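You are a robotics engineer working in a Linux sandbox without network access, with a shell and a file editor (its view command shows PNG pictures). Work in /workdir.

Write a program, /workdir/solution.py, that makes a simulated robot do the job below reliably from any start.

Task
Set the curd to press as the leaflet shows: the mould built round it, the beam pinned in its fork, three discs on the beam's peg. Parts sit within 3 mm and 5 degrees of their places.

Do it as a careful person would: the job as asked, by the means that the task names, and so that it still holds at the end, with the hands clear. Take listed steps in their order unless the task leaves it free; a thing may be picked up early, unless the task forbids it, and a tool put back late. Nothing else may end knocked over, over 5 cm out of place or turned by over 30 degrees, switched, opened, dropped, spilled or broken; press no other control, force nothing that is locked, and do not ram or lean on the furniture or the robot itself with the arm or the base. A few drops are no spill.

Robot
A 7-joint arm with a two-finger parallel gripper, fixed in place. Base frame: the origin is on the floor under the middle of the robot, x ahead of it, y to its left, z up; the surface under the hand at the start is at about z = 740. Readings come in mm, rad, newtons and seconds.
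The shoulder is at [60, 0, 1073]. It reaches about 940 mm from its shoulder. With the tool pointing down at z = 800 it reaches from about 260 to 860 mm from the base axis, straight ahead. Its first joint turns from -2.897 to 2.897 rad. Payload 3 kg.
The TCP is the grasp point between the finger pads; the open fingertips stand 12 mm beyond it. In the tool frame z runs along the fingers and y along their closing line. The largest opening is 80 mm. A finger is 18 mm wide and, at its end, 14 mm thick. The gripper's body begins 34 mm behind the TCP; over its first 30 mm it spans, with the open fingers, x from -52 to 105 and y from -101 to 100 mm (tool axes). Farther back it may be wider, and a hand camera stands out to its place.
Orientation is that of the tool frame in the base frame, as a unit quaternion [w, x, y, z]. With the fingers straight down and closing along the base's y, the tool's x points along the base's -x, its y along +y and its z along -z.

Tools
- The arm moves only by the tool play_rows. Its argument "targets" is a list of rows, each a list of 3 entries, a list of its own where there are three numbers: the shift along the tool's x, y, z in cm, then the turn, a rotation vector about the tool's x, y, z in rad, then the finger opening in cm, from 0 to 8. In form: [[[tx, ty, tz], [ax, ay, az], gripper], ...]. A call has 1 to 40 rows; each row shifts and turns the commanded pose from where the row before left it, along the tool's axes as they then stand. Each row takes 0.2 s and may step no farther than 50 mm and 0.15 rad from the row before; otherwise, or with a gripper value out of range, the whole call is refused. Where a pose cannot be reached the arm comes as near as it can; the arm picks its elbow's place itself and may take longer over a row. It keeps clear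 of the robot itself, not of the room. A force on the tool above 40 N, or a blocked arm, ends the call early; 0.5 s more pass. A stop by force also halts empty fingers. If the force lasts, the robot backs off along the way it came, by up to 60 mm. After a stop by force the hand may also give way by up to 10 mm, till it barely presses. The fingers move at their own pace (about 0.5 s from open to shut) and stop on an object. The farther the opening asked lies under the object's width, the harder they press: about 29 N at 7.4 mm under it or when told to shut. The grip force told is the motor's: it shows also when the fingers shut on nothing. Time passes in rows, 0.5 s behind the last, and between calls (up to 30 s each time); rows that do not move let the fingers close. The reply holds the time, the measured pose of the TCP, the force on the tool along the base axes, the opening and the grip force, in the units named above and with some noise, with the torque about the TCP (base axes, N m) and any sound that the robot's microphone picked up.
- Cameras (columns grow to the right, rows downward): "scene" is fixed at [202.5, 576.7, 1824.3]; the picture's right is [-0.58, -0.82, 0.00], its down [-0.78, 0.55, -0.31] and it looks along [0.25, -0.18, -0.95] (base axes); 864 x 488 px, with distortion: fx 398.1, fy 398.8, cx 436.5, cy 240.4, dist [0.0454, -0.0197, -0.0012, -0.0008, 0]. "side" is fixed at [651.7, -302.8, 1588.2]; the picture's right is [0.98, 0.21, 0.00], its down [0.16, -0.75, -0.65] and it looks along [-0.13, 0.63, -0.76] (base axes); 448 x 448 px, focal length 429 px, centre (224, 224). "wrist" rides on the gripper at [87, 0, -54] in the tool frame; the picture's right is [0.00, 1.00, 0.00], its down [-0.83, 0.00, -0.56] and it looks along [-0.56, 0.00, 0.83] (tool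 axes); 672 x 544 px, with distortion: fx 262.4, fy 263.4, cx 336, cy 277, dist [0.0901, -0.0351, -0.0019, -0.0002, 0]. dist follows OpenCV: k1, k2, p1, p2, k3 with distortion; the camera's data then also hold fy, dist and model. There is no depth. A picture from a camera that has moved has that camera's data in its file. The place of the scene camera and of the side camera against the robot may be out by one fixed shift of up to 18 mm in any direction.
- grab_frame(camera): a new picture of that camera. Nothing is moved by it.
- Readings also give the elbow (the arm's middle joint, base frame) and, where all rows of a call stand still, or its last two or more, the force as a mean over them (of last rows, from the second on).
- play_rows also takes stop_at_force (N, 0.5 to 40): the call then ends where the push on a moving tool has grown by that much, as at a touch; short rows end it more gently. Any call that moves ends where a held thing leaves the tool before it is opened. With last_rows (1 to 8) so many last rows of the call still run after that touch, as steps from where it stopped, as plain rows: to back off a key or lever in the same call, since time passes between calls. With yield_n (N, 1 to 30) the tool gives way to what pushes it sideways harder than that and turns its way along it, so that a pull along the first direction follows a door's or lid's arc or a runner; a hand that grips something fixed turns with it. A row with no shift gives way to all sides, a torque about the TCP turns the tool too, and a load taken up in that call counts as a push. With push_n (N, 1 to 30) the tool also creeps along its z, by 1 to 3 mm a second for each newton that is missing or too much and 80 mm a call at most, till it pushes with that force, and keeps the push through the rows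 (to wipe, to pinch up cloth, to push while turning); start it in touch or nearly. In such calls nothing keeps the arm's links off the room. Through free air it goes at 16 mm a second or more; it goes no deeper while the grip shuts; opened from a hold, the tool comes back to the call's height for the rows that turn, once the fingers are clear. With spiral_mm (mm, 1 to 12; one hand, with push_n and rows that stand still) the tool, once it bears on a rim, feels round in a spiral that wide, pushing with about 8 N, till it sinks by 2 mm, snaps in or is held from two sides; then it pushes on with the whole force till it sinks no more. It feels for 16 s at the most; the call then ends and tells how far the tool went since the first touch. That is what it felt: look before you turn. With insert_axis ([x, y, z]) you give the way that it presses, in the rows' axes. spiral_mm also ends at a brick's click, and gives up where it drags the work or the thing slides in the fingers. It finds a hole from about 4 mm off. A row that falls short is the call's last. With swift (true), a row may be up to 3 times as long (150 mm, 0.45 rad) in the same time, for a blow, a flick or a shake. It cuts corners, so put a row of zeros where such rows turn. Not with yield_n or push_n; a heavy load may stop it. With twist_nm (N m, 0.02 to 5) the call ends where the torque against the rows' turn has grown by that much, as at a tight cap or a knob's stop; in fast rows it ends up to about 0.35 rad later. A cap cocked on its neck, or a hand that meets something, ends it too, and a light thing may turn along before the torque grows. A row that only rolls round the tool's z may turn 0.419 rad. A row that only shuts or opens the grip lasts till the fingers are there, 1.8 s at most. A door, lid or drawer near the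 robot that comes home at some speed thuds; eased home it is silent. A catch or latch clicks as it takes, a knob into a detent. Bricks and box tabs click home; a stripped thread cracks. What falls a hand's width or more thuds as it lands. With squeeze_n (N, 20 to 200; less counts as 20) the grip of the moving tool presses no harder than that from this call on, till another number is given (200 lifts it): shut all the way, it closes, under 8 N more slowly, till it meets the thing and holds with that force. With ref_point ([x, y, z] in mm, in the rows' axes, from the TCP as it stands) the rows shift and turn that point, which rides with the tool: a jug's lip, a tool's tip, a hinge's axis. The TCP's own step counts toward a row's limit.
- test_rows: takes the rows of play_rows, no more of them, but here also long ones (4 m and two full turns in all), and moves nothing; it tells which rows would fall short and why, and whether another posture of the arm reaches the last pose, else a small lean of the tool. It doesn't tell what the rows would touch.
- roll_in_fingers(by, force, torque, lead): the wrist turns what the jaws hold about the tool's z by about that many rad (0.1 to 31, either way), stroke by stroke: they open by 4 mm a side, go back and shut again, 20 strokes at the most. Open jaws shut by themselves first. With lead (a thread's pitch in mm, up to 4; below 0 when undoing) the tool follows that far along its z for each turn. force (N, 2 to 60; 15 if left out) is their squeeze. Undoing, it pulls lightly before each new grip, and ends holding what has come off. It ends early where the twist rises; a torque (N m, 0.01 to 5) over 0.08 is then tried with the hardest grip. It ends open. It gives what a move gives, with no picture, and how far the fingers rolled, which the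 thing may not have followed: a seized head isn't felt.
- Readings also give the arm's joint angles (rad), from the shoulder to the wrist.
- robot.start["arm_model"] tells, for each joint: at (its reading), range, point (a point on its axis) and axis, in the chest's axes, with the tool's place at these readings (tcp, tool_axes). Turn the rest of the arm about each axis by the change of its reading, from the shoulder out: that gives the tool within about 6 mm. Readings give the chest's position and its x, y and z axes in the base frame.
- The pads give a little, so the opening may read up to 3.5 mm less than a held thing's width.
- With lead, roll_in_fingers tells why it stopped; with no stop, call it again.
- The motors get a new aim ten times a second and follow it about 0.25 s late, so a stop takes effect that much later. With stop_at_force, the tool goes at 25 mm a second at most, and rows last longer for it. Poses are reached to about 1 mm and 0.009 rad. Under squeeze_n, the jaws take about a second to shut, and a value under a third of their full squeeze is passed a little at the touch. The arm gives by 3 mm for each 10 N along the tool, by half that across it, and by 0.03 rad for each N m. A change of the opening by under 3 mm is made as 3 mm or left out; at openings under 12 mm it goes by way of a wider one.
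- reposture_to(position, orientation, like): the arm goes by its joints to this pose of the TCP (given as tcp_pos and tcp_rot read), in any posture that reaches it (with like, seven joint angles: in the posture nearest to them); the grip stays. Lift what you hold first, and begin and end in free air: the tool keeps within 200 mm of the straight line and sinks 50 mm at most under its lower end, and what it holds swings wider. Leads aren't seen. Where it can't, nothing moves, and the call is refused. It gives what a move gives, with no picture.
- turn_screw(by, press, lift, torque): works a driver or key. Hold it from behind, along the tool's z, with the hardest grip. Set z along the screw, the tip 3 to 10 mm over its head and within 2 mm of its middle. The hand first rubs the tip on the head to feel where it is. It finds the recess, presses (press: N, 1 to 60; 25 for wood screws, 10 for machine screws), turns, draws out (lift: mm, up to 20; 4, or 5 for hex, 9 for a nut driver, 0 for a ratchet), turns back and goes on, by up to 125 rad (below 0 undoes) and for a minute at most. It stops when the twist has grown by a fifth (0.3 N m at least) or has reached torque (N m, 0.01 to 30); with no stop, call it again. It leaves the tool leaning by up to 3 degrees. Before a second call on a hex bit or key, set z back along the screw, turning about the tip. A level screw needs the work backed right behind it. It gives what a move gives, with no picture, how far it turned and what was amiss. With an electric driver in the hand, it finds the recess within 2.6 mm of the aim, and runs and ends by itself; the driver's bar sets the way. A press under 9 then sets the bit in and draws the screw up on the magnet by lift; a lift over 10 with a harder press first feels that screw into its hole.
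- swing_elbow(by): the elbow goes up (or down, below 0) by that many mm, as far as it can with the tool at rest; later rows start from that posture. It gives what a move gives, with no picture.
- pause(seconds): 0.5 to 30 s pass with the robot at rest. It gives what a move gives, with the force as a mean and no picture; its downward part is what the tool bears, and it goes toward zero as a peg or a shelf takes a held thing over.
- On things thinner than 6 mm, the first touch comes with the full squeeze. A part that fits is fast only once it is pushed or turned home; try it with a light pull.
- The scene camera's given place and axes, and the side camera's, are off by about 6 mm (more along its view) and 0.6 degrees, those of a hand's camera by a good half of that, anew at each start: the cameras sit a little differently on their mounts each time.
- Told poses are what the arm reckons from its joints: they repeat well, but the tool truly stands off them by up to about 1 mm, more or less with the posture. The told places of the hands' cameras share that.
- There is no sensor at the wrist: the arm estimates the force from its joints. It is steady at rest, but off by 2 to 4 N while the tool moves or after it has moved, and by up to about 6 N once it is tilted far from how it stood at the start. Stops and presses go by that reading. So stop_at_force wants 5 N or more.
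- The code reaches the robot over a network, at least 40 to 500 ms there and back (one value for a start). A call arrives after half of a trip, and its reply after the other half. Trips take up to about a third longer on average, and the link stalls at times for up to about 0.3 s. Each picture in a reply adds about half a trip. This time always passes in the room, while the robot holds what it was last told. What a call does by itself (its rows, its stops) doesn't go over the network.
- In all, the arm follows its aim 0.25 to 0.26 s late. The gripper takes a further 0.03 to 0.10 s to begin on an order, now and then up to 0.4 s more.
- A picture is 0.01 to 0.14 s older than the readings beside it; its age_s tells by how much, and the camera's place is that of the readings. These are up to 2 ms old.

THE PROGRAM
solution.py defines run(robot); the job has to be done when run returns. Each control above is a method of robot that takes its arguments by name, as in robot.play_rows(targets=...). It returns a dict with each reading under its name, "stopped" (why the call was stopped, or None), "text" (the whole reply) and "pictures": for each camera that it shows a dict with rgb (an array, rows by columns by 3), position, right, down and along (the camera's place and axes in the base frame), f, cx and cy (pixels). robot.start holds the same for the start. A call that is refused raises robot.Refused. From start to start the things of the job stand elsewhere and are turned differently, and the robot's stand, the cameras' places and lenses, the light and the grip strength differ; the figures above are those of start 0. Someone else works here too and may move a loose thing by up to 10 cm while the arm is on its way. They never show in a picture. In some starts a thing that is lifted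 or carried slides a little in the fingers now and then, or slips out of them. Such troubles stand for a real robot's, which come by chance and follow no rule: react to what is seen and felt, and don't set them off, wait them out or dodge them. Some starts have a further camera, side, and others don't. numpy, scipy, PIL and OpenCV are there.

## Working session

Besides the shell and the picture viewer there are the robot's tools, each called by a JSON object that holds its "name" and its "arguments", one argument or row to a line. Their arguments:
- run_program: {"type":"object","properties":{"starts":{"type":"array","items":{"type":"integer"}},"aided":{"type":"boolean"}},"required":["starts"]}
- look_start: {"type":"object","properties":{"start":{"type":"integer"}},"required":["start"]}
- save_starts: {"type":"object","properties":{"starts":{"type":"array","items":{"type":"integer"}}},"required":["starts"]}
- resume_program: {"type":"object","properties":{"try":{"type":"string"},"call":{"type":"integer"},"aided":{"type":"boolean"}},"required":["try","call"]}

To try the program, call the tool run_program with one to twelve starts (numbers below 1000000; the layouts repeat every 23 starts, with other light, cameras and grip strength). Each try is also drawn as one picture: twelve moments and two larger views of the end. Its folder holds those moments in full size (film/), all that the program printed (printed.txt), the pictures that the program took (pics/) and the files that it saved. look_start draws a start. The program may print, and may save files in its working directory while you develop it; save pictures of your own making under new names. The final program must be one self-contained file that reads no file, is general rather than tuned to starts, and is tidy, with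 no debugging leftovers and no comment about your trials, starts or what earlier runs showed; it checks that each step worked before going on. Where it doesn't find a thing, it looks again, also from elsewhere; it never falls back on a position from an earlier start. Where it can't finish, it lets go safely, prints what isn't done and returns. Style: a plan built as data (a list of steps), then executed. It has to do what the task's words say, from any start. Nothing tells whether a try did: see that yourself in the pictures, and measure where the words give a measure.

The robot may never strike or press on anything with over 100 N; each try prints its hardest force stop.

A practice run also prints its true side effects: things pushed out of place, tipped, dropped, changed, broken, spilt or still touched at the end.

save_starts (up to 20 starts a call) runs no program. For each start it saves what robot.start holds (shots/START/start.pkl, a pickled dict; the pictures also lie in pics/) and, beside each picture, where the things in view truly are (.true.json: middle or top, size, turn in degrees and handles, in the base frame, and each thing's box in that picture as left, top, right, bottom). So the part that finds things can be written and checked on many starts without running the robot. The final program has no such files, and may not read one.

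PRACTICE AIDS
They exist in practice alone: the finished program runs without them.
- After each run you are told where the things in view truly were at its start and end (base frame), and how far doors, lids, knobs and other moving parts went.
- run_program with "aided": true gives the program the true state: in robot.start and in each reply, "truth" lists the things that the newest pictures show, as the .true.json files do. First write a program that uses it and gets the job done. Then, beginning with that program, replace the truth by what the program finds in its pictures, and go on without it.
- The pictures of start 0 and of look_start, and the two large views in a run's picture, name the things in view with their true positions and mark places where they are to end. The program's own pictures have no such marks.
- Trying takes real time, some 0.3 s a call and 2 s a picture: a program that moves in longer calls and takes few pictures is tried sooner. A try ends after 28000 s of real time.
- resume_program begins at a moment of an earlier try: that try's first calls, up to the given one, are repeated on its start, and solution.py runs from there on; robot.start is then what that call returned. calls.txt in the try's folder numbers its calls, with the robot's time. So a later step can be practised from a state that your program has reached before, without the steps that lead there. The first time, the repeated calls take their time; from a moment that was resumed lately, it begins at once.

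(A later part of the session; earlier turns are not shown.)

```bash
cd /workdir && ls && wc -l src/*.py && cat build.sh && cat /tmp/cfg3.py && grep -n "GRIPS" -A30 src/*.py | sed -n 1,90p
```

```text
base.py
build.sh
cam.py
collect.py
cstat.py
dbg.py
dev.py
ed.py
hset.py
leaf.py
lg.sh
log.txt
meas.pkl
meas.py
meas2.pkl
meas2.py
mk.sh
mont.py
pics
prank.py
py
runs
shots
solution.py
src
start0
t_find.py
t_map.py
t_plan.py
t_seq.py
t_state.py
t_stops.py
tr.py
traces.py
v
   239 src/a_geo.py
   125 src/b_parts.py
   274 src/c_view.py
   291 src/d_find.py
   212 src/e_arm.py
   291 src/f_plan.py
   234 src/g_room.py
   555 src/h_job.py
  2221 total
#!/bin/sh
cd /workdir; cat src/[a-h]_*.py $@ > solution.py; python3 -c "import ast;ast.parse(open('solution.py').read())" && wc -l solution.py
CFG['resume']=('/workdir/runs/036_start261/state6.pkl',6); CFG['steps']=7; TRIES=5
src/f_plan.py:35:GRIPS = {
src/f_plan.py-36-    BEAKER: (pinches(51, Y, [(0, 0, 26, 0), (0, 0, 33, 0.7)])
src/f_plan.py-37-             + pinches(49, Y, [(10, 0, z, 2) for z in (22, 32)], X, STEEP)
src/f_plan.py-38-             + pinches(46, Y, [(0, 0, 22, 2)], UP, STEEP)),
src/f_plan.py-39-    DRAIN: (pinches(6, Y, [(x, 52, 13.8, abs(x) / 50) for x in (0, 18, -18, 36, -36, 55, -55)])
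src/f_plan.py-40-            + pinches(6, X, [(x, y, 13.8, 0.8 + abs(y) / 60) for x in (72, -72) for y in (0, 18, -18, 35, -35)])
src/f_plan.py-41-            + pinches(6, Y, [(x, -52, 13.8, 0.6 + abs(x) / 60) for x in (26, -26, 55, -55)])
src/f_plan.py-42-            + pinches(26, X, [(0, -68, 8.5, 1.5)])),
src/f_plan.py-43-    SHORT: (pinches(8, Y, [(x, 0, z, abs(abs(x) - 18) / 40 + (z - 41) / 20)
src/f_plan.py-44-                           for x in (18, -18, 8, -8, 32, -32) for z in (41, 47, 54)])
src/f_plan.py-45-            + pinches(8, Y, [(x, 0, 55, 2) for x in (-18, -5)], X, STEEP)
src/f_plan.py-46-            + pinches(66.2, UP, [(x, -2.4, 33.1, 2) for x in (-18, -5, 5, 18)], -Y, STEEP)),
src/f_plan.py-47-    LONG: (pinches(8, Y, [(x, 0, 46.5, abs(x) / 20) for x in (0, 14, -14, 28, -28)])
src/f_plan.py-48-           + pinches(8, Y, [(x, 0, 50, 2) for x in (-36, -25)], X, STEEP)
src/f_plan.py-49-           + pinches(59.3, UP, [(x, -2.4, 29.65, 2) for x in (-30, -15, 15, 30)], -Y, STEEP)),
src/f_plan.py-50-    CURD: (pinches(50, Y, [(x, 0, z, abs(x) / 20 + (z - 16) / 15) for x in (0, 10, -10, 20, -20) for z in (16, 23, 29)])
src/f_plan.py-51-           + pinches(50, Y, [(x, 0, 22, 2) for x in (-10, -18)], X, STEEP)
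src/f_plan.py-52-           + pinches(43, UP, [(x, 2, 22, 2) for x in (-10, 10)], -Y, STEEP)),
src/f_plan.py-53-    LID: ([grip for turn in np.radians([0, 22.5, -22.5, 45, -45, 67.5, -67.5, 90])
src/f_plan.py-54-           for grip in pinches(28, flat(0, 0, 0, turn)[:3, 0], [(0, 0, 15, 0.3 * abs(turn))])]
src/f_plan.py-55-          + pinches(54, Y, [(x, 0, 6, 3) for x in (-15, 0)], X, STEEP)
src/f_plan.py-56-          + pinches(54, Y, [(x, 0, 14, 3) for x in (-10, 10)], UP, STEEP)),
src/f_plan.py-57-    PEG: (pinches(21.6, Y, [(0, 0, 22, 0), (0, 0, 29, 0.6)])
src/f_plan.py-58-          + pinches(21.6, Y, [(8.5, 0, z, 2) for z in (26, 33)], X, STEEP)
src/f_plan.py-59-          + pinches(21.6, Y, [(0, 0, 26, 2)], UP, STEEP)
src/f_plan.py-60-          + pinches(PEG_H, UP, [(8.5, 0, PEG_H / 2, 4)], X, STEEP[6:-6])),
src/f_plan.py-61-    BEAM: pinches(16, Y, [(x, 0, z, abs(x + 85) / 90 + (z - 4) / 10) for x in range(-100, 100, 15)
src/f_plan.py-62-                          for z in (4, 10, 15)]),
src/f_plan.py-63-    PIN: (pinches(18.8, X, [(0, -12.8, -7.5, 0), (0, -15, -7.5, 0.4)])
src/f_plan.py-64-          + pinches(18.8, X, [(0, -17, 0, 2)], -Y, STEEP)),
src/f_plan.py-65-    DISC: pinches(53, Y, [(0, 0, 2, 0), (0, 0, 5, 1), (0, 0, 7.5, 3)]),
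--
src/f_plan.py:206:        best, grips = Move(limit), sorted(grips or GRIPS[kind], key=lambda grip: grip.cost)
src/f_plan.py-207-        for grip in () if roofed([(kind.shape, source)], bodies) else grips:
src/f_plan.py-208-            move = self.pick(kind, grip, source, bodies, best.cost - 0.05)
src/f_plan.py-209-            if move.grip:
src/f_plan.py-210-                cost, goal = self.put(kind, grip, goals, bodies, run_up)
src/f_plan.py-211-                if move.cost + cost < best.cost:
src/f_plan.py-212-                    best = Move(move.cost + cost, grip, move.source, move.pick, move.opening, goal)
src/f_plan.py-213-        return best
src/f_plan.py-214-
src/f_plan.py-215-    def put(self, kind, grip, goals, bodies, run_up=np.zeros(3)):
src/f_plan.py-216-        """(cost, pose) of the goal at which a part held in the grip is left most easily."""
src/f_plan.py-217-        return min(((max(self.cost(shifted(T @ grip.pose, share * run_up), min(grip.width + 2 * PLAY, 80),
src/f_plan.py-218-                                   bodies + [Body(kind, goal)]) for share in range(1 + run_up.any())), T)
src/f_plan.py-219-                    for goal in goals for T in alike(kind, goal)), key=lambda pair: pair[0], default=(np.inf, None))
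src/f_plan.py-220-
src/f_plan.py-221-    def usable(self, ways, bodies):
src/f_plan.py-222-        """The best of the (effort, tool pose, on top) that the shut fingers can be brought to."""
src/f_plan.py-223-        rated = ((effort + 0.3 * self.cost(tool, 0, bodies), tool, on_top)
src/f_plan.py-224-                 for effort, tool, on_top in sorted(ways, key=lambda way: way[0]))
src/f_plan.py-225-        return list(islice((way for way in rated if np.isfinite(way[0])), 60))
src/f_plan.py-226-
src/f_plan.py-227-    def clasp(self, body, goals, bodies):
src/f_plan.py-228-        """The best move of a part that is held askew, between the pads' corners."""
src/f_plan.py-229-        grips = (Grip(nudged(grip.pose, np.r_[0, 0, 0, skew * body.pose[2, :3]]), grip.width + 20,
src/f_plan.py:230:                      grip.cost + 6 * abs(skew)) for grip in GRIPS[body.kind] for skew in SKEWS)
src/f_plan.py-231-        return self.transfer(body.kind, body.pose, goals, bodies, grips=grips)
src/f_plan.py-232-
src/f_plan.py-233-    def slide(self, body, bodies, allowed):
src/f_plan.py-234-        """(tool pose, on top, shift) with which the fingertips slide a part to an allowed place to be gripped."""
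src/f_plan.py-235-        drags, best = self.usable(touches(body, yaw_of(bodies[0].pose)), bodies + [body]), (np.inf, None, None, None)
src/f_plan.py-236-        snug = min(gap(body.shape, raised(body.pose, 2), *other, 0) for other in bodies) - 0.3
src/f_plan.py-237-        for heading in yaw_of(bodies[0].pose) + COMPASS:
src/f_plan.py-238-            going = None
src/f_plan.py-239-            for length in range(10, 170, 10):
src/f_plan.py-240-                shift = length * flat(0, 0, 0, heading)[:3, 0]
src/f_plan.py-241-                pose = shifted(body.pose, shift)
src/f_plan.py-242-                if min(gap(body.shape, raised(pose, 2), *other, 0) for other in bodies) < snug or not allowed(pose):
src/f_plan.py-243-                    break
src/f_plan.py-244-                if length % 30:
src/f_plan.py-245-                    continue
src/f_plan.py-246-                going = self.usable(pushes(body, heading), bodies + [body]) + drags if going is None else going
src/f_plan.py-247-                going = [way for way in going if np.isfinite(self.cost(shifted(way[1], shift), 0, bodies))]
src/f_plan.py-248-                if not going:
src/f_plan.py-249-                    break
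src/f_plan.py-250-                effort, *way = min(((effort + 3 * on_top * max(unit(shift) @ tool[:3, 2], 0), tool, on_top)
src/f_plan.py-251-                                    for effort, tool, on_top in going), key=lambda way: way[0])
src/f_plan.py:252:                for grip in () if roofed([(body.shape, pose)], bodies) else GRIPS[body.kind]:
src/f_plan.py-253-                    move = self.pick(body.kind, grip, pose, bodies, best[0] - effort - length / 100 - 0.05)
src/f_plan.py-254-                    if move.grip:
src/f_plan.py-255-                        best = (move.cost + effort + length / 100, *way, shift)
src/f_plan.py-256-        return best[1:]
src/f_plan.py-257-
src/f_plan.py-258-    def free(self, tool, opening, bodies, load=None):
src/f_plan.py-259-        """Whether the tool, with the (shape, pose in the tool's frame) it carries, can pass through this pose."""
src/f_plan.py-260-        shapes = ([(load[0], tool @ load[1])] if load else []) + hand_bodies(tool, opening)
src/f_plan.py-261-        if any(lowest(*shape) < TABLE_Z + CARRY_HEIGHT or room_for(*shape, bodies, CARRY_ROOM) < CARRY_ROOM
src/f_plan.py-262-               for shape in shapes):
src/f_plan.py-263-            return False
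```

```bash
cd /workdir && cat src/a_geo.py src/b_parts.py
```

```text
from contextlib import suppress
from functools import partial, reduce
from itertools import islice, product

import cv2
import numpy as np
from numpy.lib.stride_tricks import sliding_window_view
from scipy.spatial import cKDTree
from scipy.spatial.transform import Rotation

# ---------------------------------------------------------------- poses (4 x 4 matrices, mm and rad)

X, Y, UP = np.eye(3)


def unit(v):
    v = np.asarray(v, float)
    return v / np.maximum(np.linalg.norm(v, axis=-1, keepdims=True), 1e-12)


def wrap(angle, period=2 * np.pi):
    return (angle + period / 2) % period - period / 2


def frame(pos=(0, 0, 0), rot=(0, 0, 0)):
    """Pose from a position and a rotation vector or matrix."""
    T = np.eye(4)
    rot = np.asarray(rot, float)
    T[:3, :3] = rot if rot.ndim == 2 else cv2.Rodrigues(rot)[0]
    T[:3, 3] = pos
    return T


def flat(x, y, z, yaw=0.0):
    return frame((x, y, z), (0, 0, yaw))


def inv(T):
    return frame(-T[:3, :3].T @ T[:3, 3], T[:3, :3].T)


def apply(T, points):
    return np.asarray(points, float) @ T[:3, :3].T + T[:3, 3]


def rotvec(R):
    return Rotation.from_matrix(R[:3, :3]).as_rotvec()


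def yaw_of(T):
    return np.arctan2(T[1, 0] - T[0, 1], T[0, 0] + T[1, 1])


def shifted(T, by):
    return frame(T[:3, 3] + by, T[:3, :3])


def raised(T, dz):
    return shifted(T, (0, 0, dz))


def nudged(T, step):
    """T moved by step[:3] and turned about its own origin by step[3:], both in the outer axes."""
    return frame(T[:3, 3] + step[:3], frame(rot=step[3:])[:3, :3] @ T[:3, :3])


def offset(T, ref):
    """The step by which ref has to be nudged to become T."""
    return np.r_[T[:3, 3] - ref[:3, 3], rotvec(T[:3, :3] @ ref[:3, :3].T)]


# ---------------------------------------------------------------- shapes


class Round:
    """A cylinder or cone from `foot` along a coordinate axis."""

    def __init__(self, foot, length, radius, top_radius=None, axis=2):
        self.foot, self.length = np.array(foot, float), length
        self.radii = (radius, radius if top_radius is None else top_radius)
        self.axis, self.u, self.v = np.roll(np.eye(3), -axis, 0)

    def depth(self, P):
        """Signed distance, below zero inside."""
        d = P - self.foot
        h = d @ self.axis
        radius = np.interp(h, (0, self.length), self.radii)
        return outside(np.stack([np.hypot(d @ self.u, d @ self.v) - radius,
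                                 np.abs(h - self.length / 2) - self.length / 2], -1))

    def rims(self):
        """Points, tangents and two cross directions of both end circles."""
        for h, radius in zip((0, self.length), self.radii):
            a = np.linspace(0, 2 * np.pi, int(np.clip(round(radius / 2) * 6, 24, 72)), endpoint=False)
            out = np.outer(np.cos(a), self.u) + np.outer(np.sin(a), self.v)
            yield self.foot + h * self.axis + radius * out, np.cross(self.axis, out), out, self.axis + 0 * out

    def outline(self, eye):
        """Points and tangents of the two side lines seen from `eye`."""
        d = eye - self.foot
        radius, slope = self.radii[0], (self.radii[1] - self.radii[0]) / self.length
        ratio = (radius + slope * (d @ self.axis)) / max(np.hypot(d @ self.u, d @ self.v), 1e-6)
        h = np.linspace(0.1, 0.9, int(self.length / 2.5) + 2) * self.length
        for side in (-1, 1) if abs(ratio) < 1 else ():
            a = np.arctan2(d @ self.v, d @ self.u) + side * np.arccos(ratio)
            out = np.cos(a) * self.u + np.sin(a) * self.v
            line = self.axis + slope * out
            yield self.foot + radius * out + np.outer(h, line), unit(line) + 0 * h[:, None]

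    def entry(self, eye, rays, shrink):
        """Where each ray enters and leaves, in ray lengths."""
        e = eye - self.foot
        eu, ev, eh = e @ self.u, e @ self.v, e @ self.axis
        du, dv, dh = rays @ self.u, rays @ self.v, rays @ self.axis + 1e-9
        a, b = du * du + dv * dv + 1e-9, eu * du + ev * dv
        disc = b * b - a * (eu * eu + ev * ev - (min(self.radii) - shrink) ** 2)
        root = np.sqrt(np.maximum(disc, 0))
        h0, h1 = (shrink - eh) / dh, (self.length - shrink - eh) / dh
        return (np.maximum((-b - root) / a, np.minimum(h0, h1)),
                np.where(disc > 0, np.minimum((root - b) / a, np.maximum(h0, h1)), -np.inf))


def outside(q):
    return np.linalg.norm(np.maximum(q, 0), axis=-1) + np.minimum(q.max(-1), 0)


class Shape:
    """Boxes (x0, x1, y0, y1, z0, z1) and rounds, less round holes."""

    def __init__(self, boxes=(), rounds=(), holes=(), spacing=3.0):
        spans = np.sort(np.array(boxes, float).reshape(-1, 3, 2), 2)
        self.lo, self.hi = spans[:, :, 0], spans[:, :, 1]
        self.rounds, self.holes, self.spacing = list(rounds), list(holes), spacing
        lines = list(self.lines())
        P, tangent, u, v = (np.vstack(part) for part in zip(*lines))
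        line = np.concatenate([np.full(len(found[0]), i) for i, found in enumerate(lines)])
        filled = sum(self.depth(P + 0.2 * (a * u + b * v)) < 0 for a in (-1, 1) for b in (-1, 1))
        sharp = filled % 2 == 1
        self.points, self.tangents, self.line = P[sharp], tangent[sharp], line[sharp]
        self.convex = filled[sharp] == 1
        self.bounds = np.array([P.min(0), P.max(0)])
        self.centre = self.bounds.mean(0)
        self.radius = np.linalg.norm(P - self.centre, axis=1).max()

    def lines(self):
        for lo, hi in zip(self.lo, self.hi):
            for k in range(3):
                along, u, v = np.roll(np.eye(3), -k, 0)
                n = max(2, int(round((hi[k] - lo[k]) / self.spacing)))
                steps = (np.arange(n)[:, None] + 0.5) / n * along
                for corner in (0 * u, u, v, u + v):
                    yield lo + (steps + corner) * (hi - lo), along + 0 * steps, u + 0 * steps, v + 0 * steps
        for piece in self.rounds + self.holes:
            yield from piece.rims()

    def depth(self, P, solid=False):
        """Signed distance of points from the surface, below zero inside; `solid` fills the holes."""
        d = np.full(len(P), np.inf)
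        if len(self.lo):
            d = outside(np.abs(P[:, None] - (self.lo + self.hi) / 2) - (self.hi - self.lo) / 2).min(1)
        for piece in self.rounds:
            d = np.minimum(d, piece.depth(P))
        for hole in () if solid else self.holes:
            d = np.maximum(d, -hole.depth(P))
        return d

    def edges(self, eye):
        """Points, tangents, line numbers and convexity of all creases and of the outlines seen from `eye`."""
        parts = [(self.points, self.tangents, self.line, self.convex)]
        for piece in self.rounds:
            for P, tangent in piece.outline(eye):
                parts.append((P, tangent, np.full(len(P), 1000 + len(parts)), np.ones(len(P), bool)))
        return [np.concatenate(part) for part in zip(*parts)]

    def hit(self, eye, rays, shrink=0.0):
        """How many ray lengths from `eye` each ray meets the shape; inf where it misses."""
        first = np.full(len(rays), np.inf)
        aim = self.centre - eye
        near = np.flatnonzero((unit(rays) @ aim) ** 2 > aim @ aim - self.radius ** 2)
        rays, spans = rays[near], []
        for lo, hi in zip(self.lo + shrink, self.hi - shrink):
            a, b = (lo - eye)[:, None] / (rays.T + 1e-9), (hi - eye)[:, None] / (rays.T + 1e-9)
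            spans.append((np.minimum(a, b).max(0), np.maximum(a, b).min(0)))
        spans += [piece.entry(eye, rays, shrink) for piece in self.rounds]
        for enter, leave in spans:
            first[near] = np.minimum(first[near], np.where((enter < leave) & (enter > 0), enter, np.inf))
        return first


class Cushion(Shape):
    """A box with rounded edges, which shows nothing but its outline."""

    def __init__(self, box, rounding):
        super().__init__([box])
        inward = np.tile((rounding, -rounding), 3)
        self.rounding, self.core, self.body = rounding, Shape([box + inward]), Shape([box + 0.3 * inward])

    def edges(self, eye):
        core = self.core
        out = unit(np.cross(core.tangents, core.points - eye))
        P = core.points + self.rounding * out * np.sign((out * (core.points - core.centre)).sum(1))[:, None]
        on_outline = core.depth(P) > 0.999 * self.rounding
        return P[on_outline], core.tangents[on_outline], core.line[on_outline], core.convex[on_outline]

    def hit(self, eye, rays, shrink=0.0):
        return self.body.hit(eye, rays, shrink)


class Group:
    """Several shapes that keep their places to each other, in the frame `pose`."""

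    def __init__(self, bodies, pose):
        self.parts = [(shape, inv(pose) @ T) for shape, T in bodies]

    def edges(self, eye):
        found = []
        for i, (shape, T) in enumerate(self.parts):
            P, tangents, line, convex = shape.edges(apply(inv(T), eye))
            found.append((apply(T, P), tangents @ T[:3, :3].T, line + 2000 * i, convex))
        return [np.concatenate(part) for part in zip(*found)]

    def hit(self, eye, rays, shrink=0.0):
        return np.min([shape.hit(apply(inv(T), eye), rays @ T[:3, :3], shrink) for shape, T in self.parts], 0)


def gap(shape, pose, other, other_pose, far):
    """The least distance between two shapes, below zero if they overlap; at most `far`."""
    apart = pose[:3, :3] @ shape.centre + pose[:3, 3] - other_pose[:3, :3] @ other.centre - other_pose[:3, 3]
    if apart @ apart > (shape.radius + other.radius + far) ** 2:
        return far
    T = inv(other_pose) @ pose
    for a, b, into in ((shape, other, T), (other, shape, inv(T))):
        P = apply(into, a.points)
        P = P[((P > b.bounds[0] - far) & (P < b.bounds[1] + far)).all(1)]
        if len(P):
            far = min(far, b.depth(P, solid=True).min())
    return far


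# ---------------------------------------------------------------- the kit
# The press's frame has its origin on the table under the middle of the plinth, x from the post toward
# the discs and y away from the beaker. A part's frame is turned as the part lies in the finished press.


def both(box, axis):
    """A box and its mirror image."""
    mirror = list(box)
    mirror[2 * axis], mirror[2 * axis + 1] = -box[2 * axis + 1], -box[2 * axis]
    return [box, tuple(mirror)]


class Kind:
    """A sort of thing. It looks the same after 1 / `symmetry` of a turn (None: any). The `patch` has its colour,
    and so have the `marks`: points in a small piece that tells one end from the other."""

    def __init__(self, name, shape, colour, symmetry=1, patch=None, marks=()):
        self.name, self.shape, self.colour, self.patch = name, shape, colour, patch or shape
        self.round, self.symmetry = symmetry is None, symmetry or 1
        low, high = self.patch.bounds
        P = np.random.default_rng(0).uniform(low, high, (4000, 3))
        self.core = np.vstack([P[self.patch.depth(P, solid=True) < -1][:150], *marks])


TABLE_Z = 740.0
PLINTH_Z, RECESS_Y, RECESS_Z = 56.0, -93.6, 6.0
HINGE = np.array([-160.2, 0, 184.3])
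FORK_HALF, FORK_TOP = 20.3, 203.0
GROOVE_X, GROOVE_Z, FLOOR_Z, SLOT_Y = 49.0, 5.5, 12.4, 32.0
CURD_H, LID_H, SPIGOT_H, PEG_H, DISC_H = 44.0, 30.0, 12.5, 42.3, 12.0
BEAM_H, BEAM_HOLE, BEAM_PEG_X, BEAM_PEG_H = 21.8, np.array([-145.0, 0, 11.5]), 140.0, 45.5
PIN_SHANK = 45.0
RACK_SLOTS, RACK_FLOOR = (-57, -19, 19, 57), 6.0
CRADLE, REST_HOLE = flat(30, -23.3, 22), np.array([-25.0, 0, 18.0])

PRESS = Kind("press", Shape(
    [(-189.8, 100, -125, 70, 0, 13.8), (-81.8, 81.8, -61.8, 61.8, 13.8, PLINTH_Z),
     *both((76, 81.8, -61.8, 61.8, PLINTH_Z, 62.4), 0), (-76, 76, 56, 61.8, PLINTH_Z, 62.4),
     *both((20.5, 76, -61.8, -56, PLINTH_Z, 62.4), 0), (-178, -142.3, -FORK_HALF, FORK_HALF, 13.8, 172.5),
     *both((-178, -142.3, 8.7, FORK_HALF, 172.5, FORK_TOP), 1)],
    [Round((x, y, 13.8), 0.6, 3.8) for x in (-178, 90) for y in (-113, 58)],
    [Round((0, RECESS_Y, RECESS_Z), 13.8 - RECESS_Z, 23.7),
     Round(HINGE - (0, FORK_HALF, 0), 2 * FORK_HALF, 4.2, axis=1)], spacing=4.0), "wood")
BEAKER = Kind("beaker", Shape([], [Round((0, 0, 0), 44, 21.8, 26)], [Round((0, 0, 3), 41, 19.8, 23.5)]), "blue", None)
DRAIN = Kind("drain board", Shape(
    [(-75, 75, -55, 55, 0, GROOVE_Z), (-44.6, 44.6, -45.4, 45.4, GROOVE_Z, FLOOR_Z),
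     *both((53.4, 69, -45.4, 45.4, GROOVE_Z, FLOOR_Z), 0), *both((-69, 69, 45.4, 49, GROOVE_Z, FLOOR_Z), 1),
     *both((69, 75, -55, 55, GROOVE_Z, 24.2), 0),
     (-69, 69, 49, 55, GROOVE_Z, 24.2), *both((9, 69, -55, -49, GROOVE_Z, 24.2), 0),
     (-9, 9, -55, -49, GROOVE_Z, FLOOR_Z), (-9, 9, -77.8, -55, 4, 10.4),
     *both((9, 13, -77.8, -55, 4, 18.3), 0)]), "pine")
SHORT = Kind("short board", Shape(
    [(-45, 45, -4, 4, 0, 35.8), (-27.45, 27.45, -4, 4, 35.8, 66.2), *both((36.55, 45, -4, 4, 35.8, 66.2), 0)],
    spacing=2.0), "brown", 2)
LONG = Kind("long board", Shape(
    [(-63, 63, -4, 4, 30, 59.3), (-44.5, 44.5, -4, 4, 0, 30), *both((53.5, 63, -4, 4, 0, 30), 0)],
    spacing=2.0), "pine", 2)
CURD = Kind("curd", Cushion((-41.9, 41.9, -25, 25, 0.2, 43.3), 5.6), "cloth", 2)
LID = Kind("pressing board", Shape([(-44, 44, -27, 27, 0, 12)], [Round((0, 0, 12), LID_H - 12, 14)],
                                   [Round((0, 0, 16), LID_H - 16, 7.2)]), "pine", 2)
PEG = Kind("pressing peg", Shape([], [Round((0, 0, 0), SPIGOT_H, 5.8),
                                      Round((0, 0, SPIGOT_H), PEG_H - SPIGOT_H, 10.8)]), "brown", None)
BEAM = Kind("beam", Shape([(-160, 160, -8, 8, 0, BEAM_H)],
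                          [Round((BEAM_PEG_X, 0, BEAM_H), BEAM_PEG_H - 4, 5),
                           Round((BEAM_PEG_X, 0, BEAM_H + BEAM_PEG_H - 4), 4, 4.9, 3.6)],
                          [Round(BEAM_HOLE - (0, 8, 0), 16, 4.3, axis=1)]), "pine",
            marks=[(BEAM_PEG_X, 0, BEAM_H + z) for z in np.linspace(12, 42, 75)])
KNOB = [Round((0, -19.2, 0), 2.2, 7.8, 9.5, axis=1), Round((0, -17, 0), 15.9, 9.5, axis=1)]
PIN = Kind("hinge pin", Shape([], [*KNOB, Round((0, -1.1, 0), PIN_SHANK - 1.9, 3.7, axis=1),
                                   Round((0, PIN_SHANK - 3, 0), 3, 3.6, 2.0, axis=1)]), "red", patch=Shape([], KNOB))
DISC = Kind("disc", Shape([], [Round((0, 0, 0), DISC_H, 25.9)], [Round((0, 0, 0), DISC_H, 6)]), "iron", None)
RACK = Kind("board rack", Shape(
    [(-72, 72, -71.4, 71.4, 0, RACK_FLOOR), *both((64.3, 72, -71.4, 71.4, RACK_FLOOR, 19.3), 0),
     (-64.3, 64.3, -14.1, 14.1, RACK_FLOOR, 19.3), *both((-64.3, 64.3, 23.9, 52.1, RACK_FLOOR, 19.3), 1),
     *both((-64.3, 64.3, 61.9, 71.4, RACK_FLOOR, 19.3), 1)], spacing=4.0), "wood", 2)
REST = Kind("pin rest", Shape(
    [(-50, 50, -22, 22, 0, 17.8), (21.2, 25.1, -22, 22, 17.8, 23.7), (34.9, 38.8, -22, 22, 17.8, 23.7),
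     (25.3, 34.7, -43.7, -22, 0, 12.7)], [], [Round(REST_HOLE - (0, 0, 13), 12.8, 8)]), "brown")
LEAFLET = Kind("leaflet", Shape([(-211, 211, 0, 3, 0, 300)], spacing=10.0), "paper")
LEAFLET_LEAN = frame((0, 0, 3), (-0.52, 0, 0))
CONTENTS = {RACK: [(kind, flat(0, y, RACK_FLOOR)) for kind, y in zip((SHORT, SHORT, LONG, LONG), RACK_SLOTS)],
            REST: [(PIN, CRADLE)]}


def lowest(shape, pose):
    return (shape.points @ pose[2, :3]).min() + pose[2, 3]


def lying(kind, *turns):
    """The kind's poses on a level surface at height 0 when it is turned by each of the rotation vectors (degrees)."""
    return [raised(T, -lowest(kind.shape, T)) for T in (frame(rot=np.radians(turn)) for turn in turns)]


# How each part can come to rest. From each of these ways, one turn in the hand leads to an earlier one.
UPRIGHT = np.eye(4)
LIES = {
    BEAKER: [UPRIGHT, *lying(BEAKER, (0, 84.5, 0), (0, 180, 0))],
    DRAIN: [UPRIGHT, *lying(DRAIN, (-90, 0, 0), (180, 0, 0))],
    SHORT: [UPRIGHT, *lying(SHORT, (0, 90, 0), (90, 0, 0))],
    LONG: [UPRIGHT, *lying(LONG, (0, 90, 0), (90, 0, 0))],
    CURD: [UPRIGHT, *lying(CURD, (0, 90, 0), (90, 0, 0))],
    LID: [UPRIGHT, *lying(LID, (0, 90, 0), (0, 180, 0))],
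    PEG: [UPRIGHT, *lying(PEG, (0, 90, 0), (0, 180, 0))],
    BEAM: [UPRIGHT, *lying(BEAM, (90, 0, 0), (-90, 0, 0))],
    PIN: lying(PIN, (-7.6, 0, 0), (90, 0, 0)),
    DISC: [UPRIGHT, *lying(DISC, (0, 90, 0))],
}


class Body:
    """A thing in the room with its believed pose. `built` is the step that has brought it to its `goal`,
    `holder` the thing that it stands in, and `parked` tells that it has been put aside."""

    def __init__(self, kind, pose, built=None, holder=None):
        self.kind, self.shape, self.pose, self.goal = kind, kind.shape, pose, pose
        self.built, self.holder, self.parked = built, holder, False

    def __iter__(self):
        return iter((self.shape, self.pose))

    @property
    def middle(self):
        return apply(self.pose, self.shape.centre)
```

```bash
cd /workdir && cat src/e_arm.py src/g_room.py
```

```text
# ---------------------------------------------------------------- the arm

DOWN = frame(rot=np.diag([-1.0, 1, -1]))
MAX_ROWS = 40


class Trouble(Exception):
    """Something did not go as planned; the text says what."""


def twist(angles):
    """How far the upper arm or the forearm has rolled away from the elbow-up posture; 1 is too far."""
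    return max(abs(angles[2]), abs(angles[4]) / 2.2)


class Linkage:
    """The arm's geometry: which poses it reaches with ease, and where its links are then."""

    def __init__(self, start):
        model = start["arm_model"]
        chest = frame(start["chest position"], np.array(start["chest axes"], float).T)
        self.rest, self.range = np.array(model["at"]), np.array(model["range"])
        self.points, self.axes = apply(chest, model["point"]), unit(model["axis"]) @ chest[:3, :3].T
        self.tool = chest @ frame(model["tcp"], Rotation.from_matrix(np.array(model["tool_axes"]).T).as_matrix())
        self.shoulder = self.points[1]

    def polar(self, point):
        """Radius and bearing of a point about the first joint."""
        x, y = (point - self.shoulder)[:2]
        return np.hypot(x, y), np.arctan2(y, x)

    def split(self, tool):
        """Radius, bearing, height, heading and lean of a tool pose. The heading is the one the wrist can take."""
        radius, bearing = self.polar(tool[:3, 3])
        middle = bearing - self.range[6].mean()
        heading = middle + wrap(yaw_of(tool @ DOWN) - middle)
        return np.r_[radius, bearing, tool[2, 3], heading, rotvec(flat(0, 0, 0, -heading) @ tool @ DOWN)]

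    def join(self, values):
        radius, bearing, z, heading = values[:4]
        x, y = self.shoulder[:2] + radius * np.array([np.cos(bearing), np.sin(bearing)])
        return flat(x, y, z, heading) @ frame(rot=values[4:]) @ DOWN

    def drawn_in(self, tool, radius, z):
        """An upright pose on the tool's bearing, with a heading near the tool's that is easy on the wrist."""
        _, bearing, _, heading = self.split(tool)[:4]
        roll = np.clip(bearing - heading, *(self.range[6] + (0.6, -0.6)))
        return self.join(np.r_[radius, bearing, z, bearing - roll, 0, 0, 0])

    def forward(self, angles):
        """A point on each joint's axis, the axes, and the tool's pose."""
        T, points, axes = np.eye(4), [], []
        for point, axis, turn in zip(self.points, self.axes, angles - self.rest):
            points.append(apply(T, point))
            axes.append(T[:3, :3] @ axis)
            R = cv2.Rodrigues(axis * turn)[0]
            T = T @ frame(point - R @ point, R)
        return np.array(points), np.array(axes), T @ self.tool

    def may_reach(self, tool):
        """A quick test that rules out poses which are plainly too far."""
        wrist = apply(tool, (0, 0, -207)) - self.shoulder
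        ahead = abs(wrist @ tool[:3, 2])
        return np.hypot(ahead, np.sqrt(wrist @ wrist - ahead ** 2) - 88) < 718

    def solve(self, tool, angles, moving=1):
        """The joint angles nearest to the given ones that reach the pose, or None."""
        for _ in range(14):
            points, axes, now = self.forward(angles)
            miss = np.r_[(tool - now)[:3, 3] / 300, cv2.Rodrigues(tool[:3, :3] @ now[:3, :3].T)[0].ravel()]
            if np.abs(miss).max() < 0.003:
                return angles
            J = np.c_[np.cross(axes, now[:3, 3] - points) / 300, axes].T * moving
            step = J.T @ np.linalg.solve(J @ J.T + 1e-3 * np.eye(6), miss)
            angles = np.clip(angles + step / max(1, np.abs(step).max() / 0.7), *self.range.T)
        return None

    def posture(self, tool):
        """Joint angles with the elbow up that reach the pose, or None."""
        _, bearing, _, heading = self.split(tool)[:4]
        return self.solve(tool, np.array([bearing, 0.4, 0, 1.7, 0, 1.1, bearing - heading]), np.arange(7) != 2)

    def descent(self, tool):
        """The postures by which the arm comes down to a pose, turning its joints as little as it can; or None."""
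        postures = [self.posture(raised(tool, 110))]
        for height in (70, 35, 0):
            postures.append(None if postures[-1] is None else self.solve(raised(tool, height), postures[-1]))
        return None if postures[-1] is None else postures

    def strain(self, angles):
        """0 for an easy posture, growing to 1 at a joint's limit or with the arm stretched out or twisted."""
        room = np.minimum(angles - self.range[:, 0], self.range[:, 1] - angles).min()
        stretch = np.linalg.norm(self.forward(angles)[0][5] - self.shoulder)
        kink = abs(np.sin(angles[4])) * (0.7 - abs(angles[5]))
        return max(0, 1 - room / 0.4, (stretch - 660) / 55, (270 - stretch) / 85, kink, twist(angles))

    def links(self, angles):
        """Centres and radii of balls that cover the wrist and the forearm."""
        points, axes, tool = self.forward(angles)
        wrist, forearm, side = points[5], axes[4], axes[5]
        balls = [(apply(tool, (0, 0, -z)), 49) for z in (140, 175, 210, 245)]
        balls.append(((wrist + balls[2][0]) / 2, 52))
        balls += [(wrist - back * forearm + out * side, radius) for back, out, radius in (
            (0, 0, 53), (0, 45, 55), (0, 85, 62), (55, 85, 47), (105, 75, 48), (160, 50, 56), (215, 15, 62),
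            (270, 0, 62), (330, 0, 66))]
        return np.array([ball[0] for ball in balls]), np.array([ball[1] for ball in balls])

    def swing(self, a, b, pace=35.0):
        """Poses from a to b, in an arc about the first joint, about `pace` mm apart."""
        a, b = self.split(a), self.split(b)
        d = np.abs(b - a)
        length = np.linalg.norm([d[0], d[1] * max(a[0], b[0]), d[2]])
        count = int(max(length / pace, (d[3] + np.linalg.norm(d[4:])) * 300 / pace)) + 1
        return [self.join(a + (b - a) * (i + 1) / count) for i in range(count)]


def straight(a, b, pace):
    """Poses on the line from a to b, at most `pace` mm apart."""
    step = offset(b, a)
    count = int(max(np.linalg.norm(step[:3]) / pace, np.linalg.norm(step[3:]) / min(0.1, pace / 100))) + 1
    return [nudged(a, step * (i + 1) / count) for i in range(count)]


def distance(a, b):
    return np.linalg.norm((a - b)[:3, 3])


class Arm:
    """Moves the tool. `tool` is its measured pose, `aim` the pose that the arm is holding it toward,
    and `knocks` are the poses at which it was stopped in what should have been free air."""

    def __init__(self, robot):
        self.robot, self.linkage, self.knocks = robot, Linkage(robot.start), []
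        self.opening, self.held_width = min(robot.start["grip_width"], 80.0), 0.0
        self.read(robot.start)
        self.aim = self.tool

    def read(self, reply):
        w, x, y, z = reply["tcp_rot"]
        self.tool = frame(reply["tcp_pos"], Rotation.from_quat([x, y, z, w]).as_matrix())
        self.width, self.stopped = reply["grip_width"], reply["stopped"]
        self.angles, self.elbow = np.array(reply["joint angles"]), np.array(reply["elbow"])

    def reckon(self, path, in_touch):
        """The aim after a call. Small misses are mostly friction, so only a part of them is believed."""
        if self.stopped and (not in_touch or "measured" in self.stopped):
            return self.tool
        if self.stopped:
            fine = [T for a, b in zip(path, path[1:]) for T in straight(a, b, 0.1)]
            return min(fine, key=lambda T: distance(T, self.tool))
        miss = offset(self.tool, path[-1])
        shares = 0.3 + 0.3 * np.linalg.norm(miss[:3]), 0.2 + 40 * np.linalg.norm(miss[3:])
        return path[-1] if in_touch else nudged(path[-1], miss * np.minimum(np.repeat(shares, 3), 1))

    def play(self, poses, **options):
        """Go through the poses; tells why the arm stopped early, if it did.
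        Rows count in tenths of a mm, so each makes up for what the one before was rounded by."""
        for i in range(0, len(poses), MAX_ROWS):
            path, rows = [self.aim], []
            for pose in poses[i:i + MAX_ROWS]:
                step = inv(path[-1]) @ pose
                shift, turn = step[:3, 3].round(1), rotvec(step).round(4)
                path.append(path[-1] @ frame(shift, turn))
                rows.append([(shift / 10).tolist(), turn.tolist(), self.opening / 10])
            self.read(self.robot.play_rows(targets=rows, **options))
            self.aim = self.reckon(path, "stop_at_force" in options)
            if self.width < self.held_width - 3.5:
                raise Trouble("it slipped out of the fingers")
            if self.stopped:
                break
        return self.stopped

    def follow(self, poses):
        """Go through free air."""
        if self.play(poses + poses[-1:]):
            self.knocks.append(self.tool)
            raise Trouble(f"the arm stopped on its way ({self.stopped})")

    def move(self, target, pace=20.0, within=1.0):
        """Go straight to a pose through free air, and close in on it."""
        for _ in range(4):
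            self.follow(straight(self.aim, target, pace))
            if distance(self.tool, target) < within and np.linalg.norm(offset(self.tool, target)[3:]) < 0.011 * within:
                return
        if distance(self.tool, target) > 2 * within + 2:
            raise Trouble("the arm does not reach its aim")

    def feel(self, target, near, pace=1.0, force=6.0):
        """Go toward a pose until something is in the way; tells whether the tool came within `near` of it."""
        touched = self.play(straight(self.aim, target, pace), stop_at_force=force)
        return not touched or distance(self.tool, target) < near

    def grip(self, opening, **options):
        self.opening, self.held_width = float(np.clip(opening, 0, 80)), 0.0
        self.play([self.aim] * 3, **options)

    def raise_elbow(self):
        """The elbow drifts sideways by itself; bring it back to where the plans expect it."""
        angles = self.linkage.posture(self.tool)
        if angles is not None and np.linalg.norm(self.linkage.forward(angles)[0][3] - self.elbow) > 35:
            self.read(self.robot.swing_elbow(by=200))
            self.aim = self.tool

    def reposture(self, tool):
        """Go by the joints to the elbow-up posture at a pose that is well clear of everything."""
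        x, y, z, w = Rotation.from_matrix(tool[:3, :3]).as_quat().tolist()
        like = self.linkage.posture(tool).tolist()
        with suppress(self.robot.Refused):
            self.read(self.robot.reposture_to(position=tool[:3, 3].tolist(), orientation=[w, x, y, z], like=like))
        self.aim = self.tool


# ---------------------------------------------------------------- what is where

KIT = ((BEAM, 1), (DRAIN, 1), (RACK, 1), (REST, 1), (LID, 1), (CURD, 1), (BEAKER, 1), (DISC, 3), (PEG, 1))
FOUND = {CURD: 0.6, BEAKER: 0.3, DISC: 0.55, BEAM: 0.52}
YAWS = (0, 0.018, -0.018, 0.036, -0.036)
ROUND_ABOUT = (2.9, 2.0, 1.0, 0, -0.7, -1.4)
ANCHOR, SWING = (1.0, 1.0, 0.7, 0.003, 0.003, 0.003), (0.4, 0.3, 0.3, 0.003, 0.01, 0.01)


def found(kind, score):
    return score > FOUND.get(kind, 0.42)


def camera_over(point, heading, tilt, away):
    """The tool pose from which the camera looks at a point, tilted from straight down toward `heading`."""
    camera = flat(*point, heading) @ frame(rot=-tilt * Y) @ DOWN @ flat(0, 0, -away, np.pi / 2)
    return camera @ inv(CAMERA)


def without(bodies, *some):
    return [body for body in bodies if body not in some]


def built_from(kind, bodies):
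    """The built thing of a kind, and all that was built after it."""
    built = [body for body in bodies if body.built]
    return built[[body.kind for body in built].index(kind):]


class Room:
    """The things on the table as the hand camera has shown them, and the arm's way among them."""

    def __init__(self, robot):
        self.robot, self.arm = robot, Arm(robot)
        self.planner = Planner(self.arm.linkage, self.arm.knocks)
        self.bodies, self.lost, self.mount, self.table, self.rim = [], [], np.eye(4), None, None
        self.held, self.in_hand, self.skew, self.biases = None, np.eye(4), np.eye(4), []

    def others(self, *bodies):
        return without(self.bodies, *bodies)

    def setting(self):
        """What the planner has to mind on a way: the opening, the things around and the load."""
        return self.arm.opening, self.others(self.held), self.held and (self.held.shape, self.in_hand)

    def travel(self, target):
        """Go round all things to a pose. An arm that has twisted itself first goes high up and starts afresh."""
        arm = self.arm
        for _ in range(2):
            if twist(arm.angles) > 1:
                top = arm.linkage.drawn_in(arm.aim, 560, TABLE_Z + 400)
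                arm.follow(self.planner.route(arm.aim, top, *self.setting()))
                arm.reposture(top)
            arm.follow(self.planner.route(arm.aim, target, *self.setting()))
            arm.raise_elbow()
            if twist(arm.angles) <= 1:
                break
        if distance(arm.tool, target) > 3:
            arm.move(target, within=3.0)

    def look(self):
        picture = self.robot.grab_frame(camera="wrist")["pictures"]["wrist"]
        self.biases.append((told_pose(picture) @ inv(CAMERA) - self.arm.tool)[:3, 3])
        view = View(picture, self.arm.width, self.mount, self.table, np.median(self.biases, axis=0))
        self.skew = np.eye(4)
        if self.held:
            self.held.pose = view.tool @ self.in_hand
        return view

    def lever(self):
        """The beam and its discs, as far as they are built: they swing together in the play of the hinge."""
        return [body for body in self.bodies if body.built and body.kind in (BEAM, DISC)]

    def follow_lever(self, views):
        """Note how the beam has sunk under its load, or swung aside."""
        lever, hinge = self.lever(), self.bodies[0].pose @ frame(HINGE)
        if lever:
            shape, others = Group(lever, hinge), self.others(*lever)
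            fits = [refine(shape, hinge @ flat(0, 0, 0, yaw), views, others, SWING, axes=hinge) for yaw in YAWS]
            swung = max(fits, key=lambda T: support(shape, T, views, others)[0] + 0.03 * (T is fits[0]))
            for body in lever:
                body.pose = swung @ inv(hinge) @ body.pose
                if body.kind is DISC:
                    body.goal = swung @ inv(hinge) @ body.goal

    def anchor(self, view, base):
        """Correct a view by all that stands fast, and then by the base kind and what is built on that."""
        for kind in dict.fromkeys((PRESS, base)):
            parts = without(built_from(kind, self.bodies), *self.lever() * (kind is not BEAM))
            pose = parts[0].pose
            skew = pose @ inv(refine(Group(parts, pose), pose, [view], self.others(*parts), ANCHOR, (4, 3, 2, 2)))
            view.correct(skew)
            self.skew = skew @ self.skew
        if self.held:
            self.held.pose = view.tool @ self.in_hand
        return view

    def look_at(self, point, turns, away, tilts=(0.45, 0.2, 0.7, 0.0, -0.25, 0.9)):
        """Pictures of a point from as many sides as there are turns (rad), where the arm can get there."""
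        bearing, views = self.arm.linkage.polar(point)[1], []
        for turn in turns:
            poses = (camera_over(point, bearing + turn, tilt, away + more)
                     for more, tilt in product((0, 40, 80, 140), tilts))
            pose = next((T for T in poses if self.planner.free(T, self.arm.opening, self.bodies)
                         and not roofed(hand_bodies(T, 80), self.bodies)), None)
            if pose is not None:
                self.travel(pose)
                views.append(self.look())
        return views

    def table_bearings(self):
        """The first and last bearing under which the fixed camera shows table within reach."""
        view = View(self.robot.start["pictures"]["scene"])
        view.table = table_colour([view])
        bearings = np.radians(np.arange(-150, 151, 2))
        pixels = view.project(np.array([[self.arm.linkage.join(np.r_[r, bearing, TABLE_Z, 0, 0, 0, 0])[:3, 3]
                                         for r in range(250, 860, 20)] for bearing in bearings]))
        shown = bearings[((view.sample(pixels, view.colour("table")) > 0.5) & view.inside(pixels)).sum(1) > 2]
        return (shown[0], shown[-1]) if len(shown) > 20 else (bearings[30], bearings[-30])

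    def sweep(self, stops):
        """Pictures of the whole table from high above it: out along it, and back with the camera turned."""
        first, last = self.table_bearings()
        bearings = np.linspace(first + 0.2, last - 0.2, stops)
        if self.arm.linkage.polar(self.arm.tool[:3, 3])[1] > bearings.mean():
            bearings = bearings[::-1]
        views = []
        for radius, turn, tilt, order in ((645, 0, 0.3, 1), (620, np.pi / 2, 0, -1)):
            for bearing in bearings[::order]:
                point = self.arm.linkage.join(np.r_[radius, bearing, TABLE_Z, 0, 0, 0, 0])[:3, 3]
                self.travel(camera_over(point, bearing + turn, tilt, 400 / np.cos(tilt)))
                views.append(self.look())
        return views

    def search(self, views, centre=None, reach=0):
        eyes = np.array([view.eye[:2] for view in views])
        low, high = (eyes.min(0) - 450, eyes.max(0) + 450) if centre is None else (centre - reach, centre + reach)
        return Search(views, (*low[:2], *high[:2]), self.bodies)

    def survey(self):
        """Find the press, learn from it how the camera sits on the hand, and find the rest."""
        self.arm.grip(80)
        self.bodies, self.lost, views = [], [], []
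        for stops in (5, 8):
            views += self.sweep(stops)
            self.table = table_colour(views)
            for view in views:
                view.table = self.table
            for _, pose in self.search(views).candidates(PRESS, number=2):
                pose, self.mount = calibrate(PRESS.shape, pose, views, [], np.eye(4))
                if evidence(PRESS, pose, views, []) > 0.6:
                    self.bodies.append(Body(PRESS, pose, built=True))
                    return self.take_stock(views)
        raise Trouble("the press is not to be seen")

    def take_stock(self, views):
        press = self.bodies[0]
        self.bodies += [Body(LEAFLET, pose) for score, pose in self.search(views).leaflet()[:1] if score > 0.55]
        views += self.look_at(apply(press.pose, (-40, -20, PLINTH_Z)), (2.9, 1.5, 0, -1.3), 270)
        press.pose, self.mount = calibrate(PRESS.shape, press.pose, views, self.others(press), self.mount)
        search = self.search(views)
        for kind, count in KIT:
            missing = count - self.gather(search, kind, count, CONTENTS.get(kind, ()))
            self.lost += [(kind, None, CONTENTS.get(kind, ()))] * missing
        self.rim = search.table_rim()
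        press.pose, self.mount = calibrate(PRESS.shape, press.pose, views, self.others(press), self.mount)
        self.find_lost()
        return True

    def gather(self, search, kind, count, contents):
        """Add up to `count` upright things of a kind, with what they hold, to the known ones; tells how many."""
        fits, taken = search.candidates(kind, (UPRIGHT,), TABLE_Z, count + 2, contents), 0
        if not contents:
            fits = sorted((search.polish(kind, pose) for score, pose in fits if score > 0.25), key=lambda fit: -fit[0])
        for score, pose in fits:
            apart = all(distance(pose, body.pose) > 15 for body in self.bodies if body.kind is kind)
            if taken < count and apart and found(kind, score):
                taken += 1
                holder = Body(kind, pose)
                for body in [holder] + [Body(member, pose @ T, holder=holder) for member, T in contents]:
                    self.bodies.append(body)
                    search.add(body)
        return taken

    def lose(self, body):
        """Note that a thing, with what it holds, is no longer where it was."""
        inside = [other for other in self.bodies if other.holder is body]
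        self.bodies = self.others(body, *inside)
        self.lost.append((body.kind, body.middle, [(other.kind, inv(body.pose) @ other.pose) for other in inside]))

    def find_lost(self):
        self.lost = [entry for entry in self.lost if not self.find(*entry)]

    def find(self, kind, near, contents):
        """Look for a thing round the place where it was, and then all over the table; tells whether it is found."""
        best = (0.0, None)
        for close in (False,) if near is None else (True, False):
            if close:
                views = self.look_at(np.r_[near[:2], TABLE_Z + 20], ROUND_ABOUT, 300, (0.5, 0.3, 0.7, 0.1, -0.25))
                search = self.search(views, near, 150 + kind.shape.radius)
            else:
                search = self.search(self.sweep(7))
            if kind in CONTENTS:
                if self.gather(search, kind, 1, contents):
                    return True
                continue
            best = max(best, search.fallen(kind, near if close else None), key=lambda fit: fit[0])
            if best[0] > 0.68:
                break
        if found(kind, best[0]):
            self.bodies.append(Body(kind, best[1]))
        return found(kind, best[0])

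    def on_table(self, point, margin):
        return cv2.pointPolygonTest(self.rim, (float(point[0]), float(point[1])), True) > margin

    def free_spots(self, radius, count, bodies, near):
        """The handiest places on the table where a thing of that radius leaves room for the hand."""
        low, high = self.rim.min(0), self.rim.max(0)
        spots = product(np.arange(low[0], high[0], 15), np.arange(low[1], high[1], 15), [TABLE_Z])
        spots = np.array([spot for spot in spots if self.on_table(spot, radius + 10)])
        spare = np.min([shape.depth(apply(inv(T), spots + height * UP), solid=True) - radius - 0.4 * height
                        for shape, T in bodies for height in (5, 50, 190)], 0)
        reach = np.array([self.arm.linkage.polar(spot)[0] for spot in spots])
        worth = np.minimum(spare, 50) - 0.25 * np.maximum(np.abs(reach - 550) - 70, 0)
        worth -= 0.02 * np.linalg.norm(spots - near, axis=1)
        worth[spare < 8] = -np.inf
        chosen = []
        while len(chosen) < count and np.isfinite(worth).any():
            chosen.append(spots[worth.argmax()])
            worth[np.linalg.norm(spots - chosen[-1], axis=1) < 70] = -np.inf
        return chosen
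```

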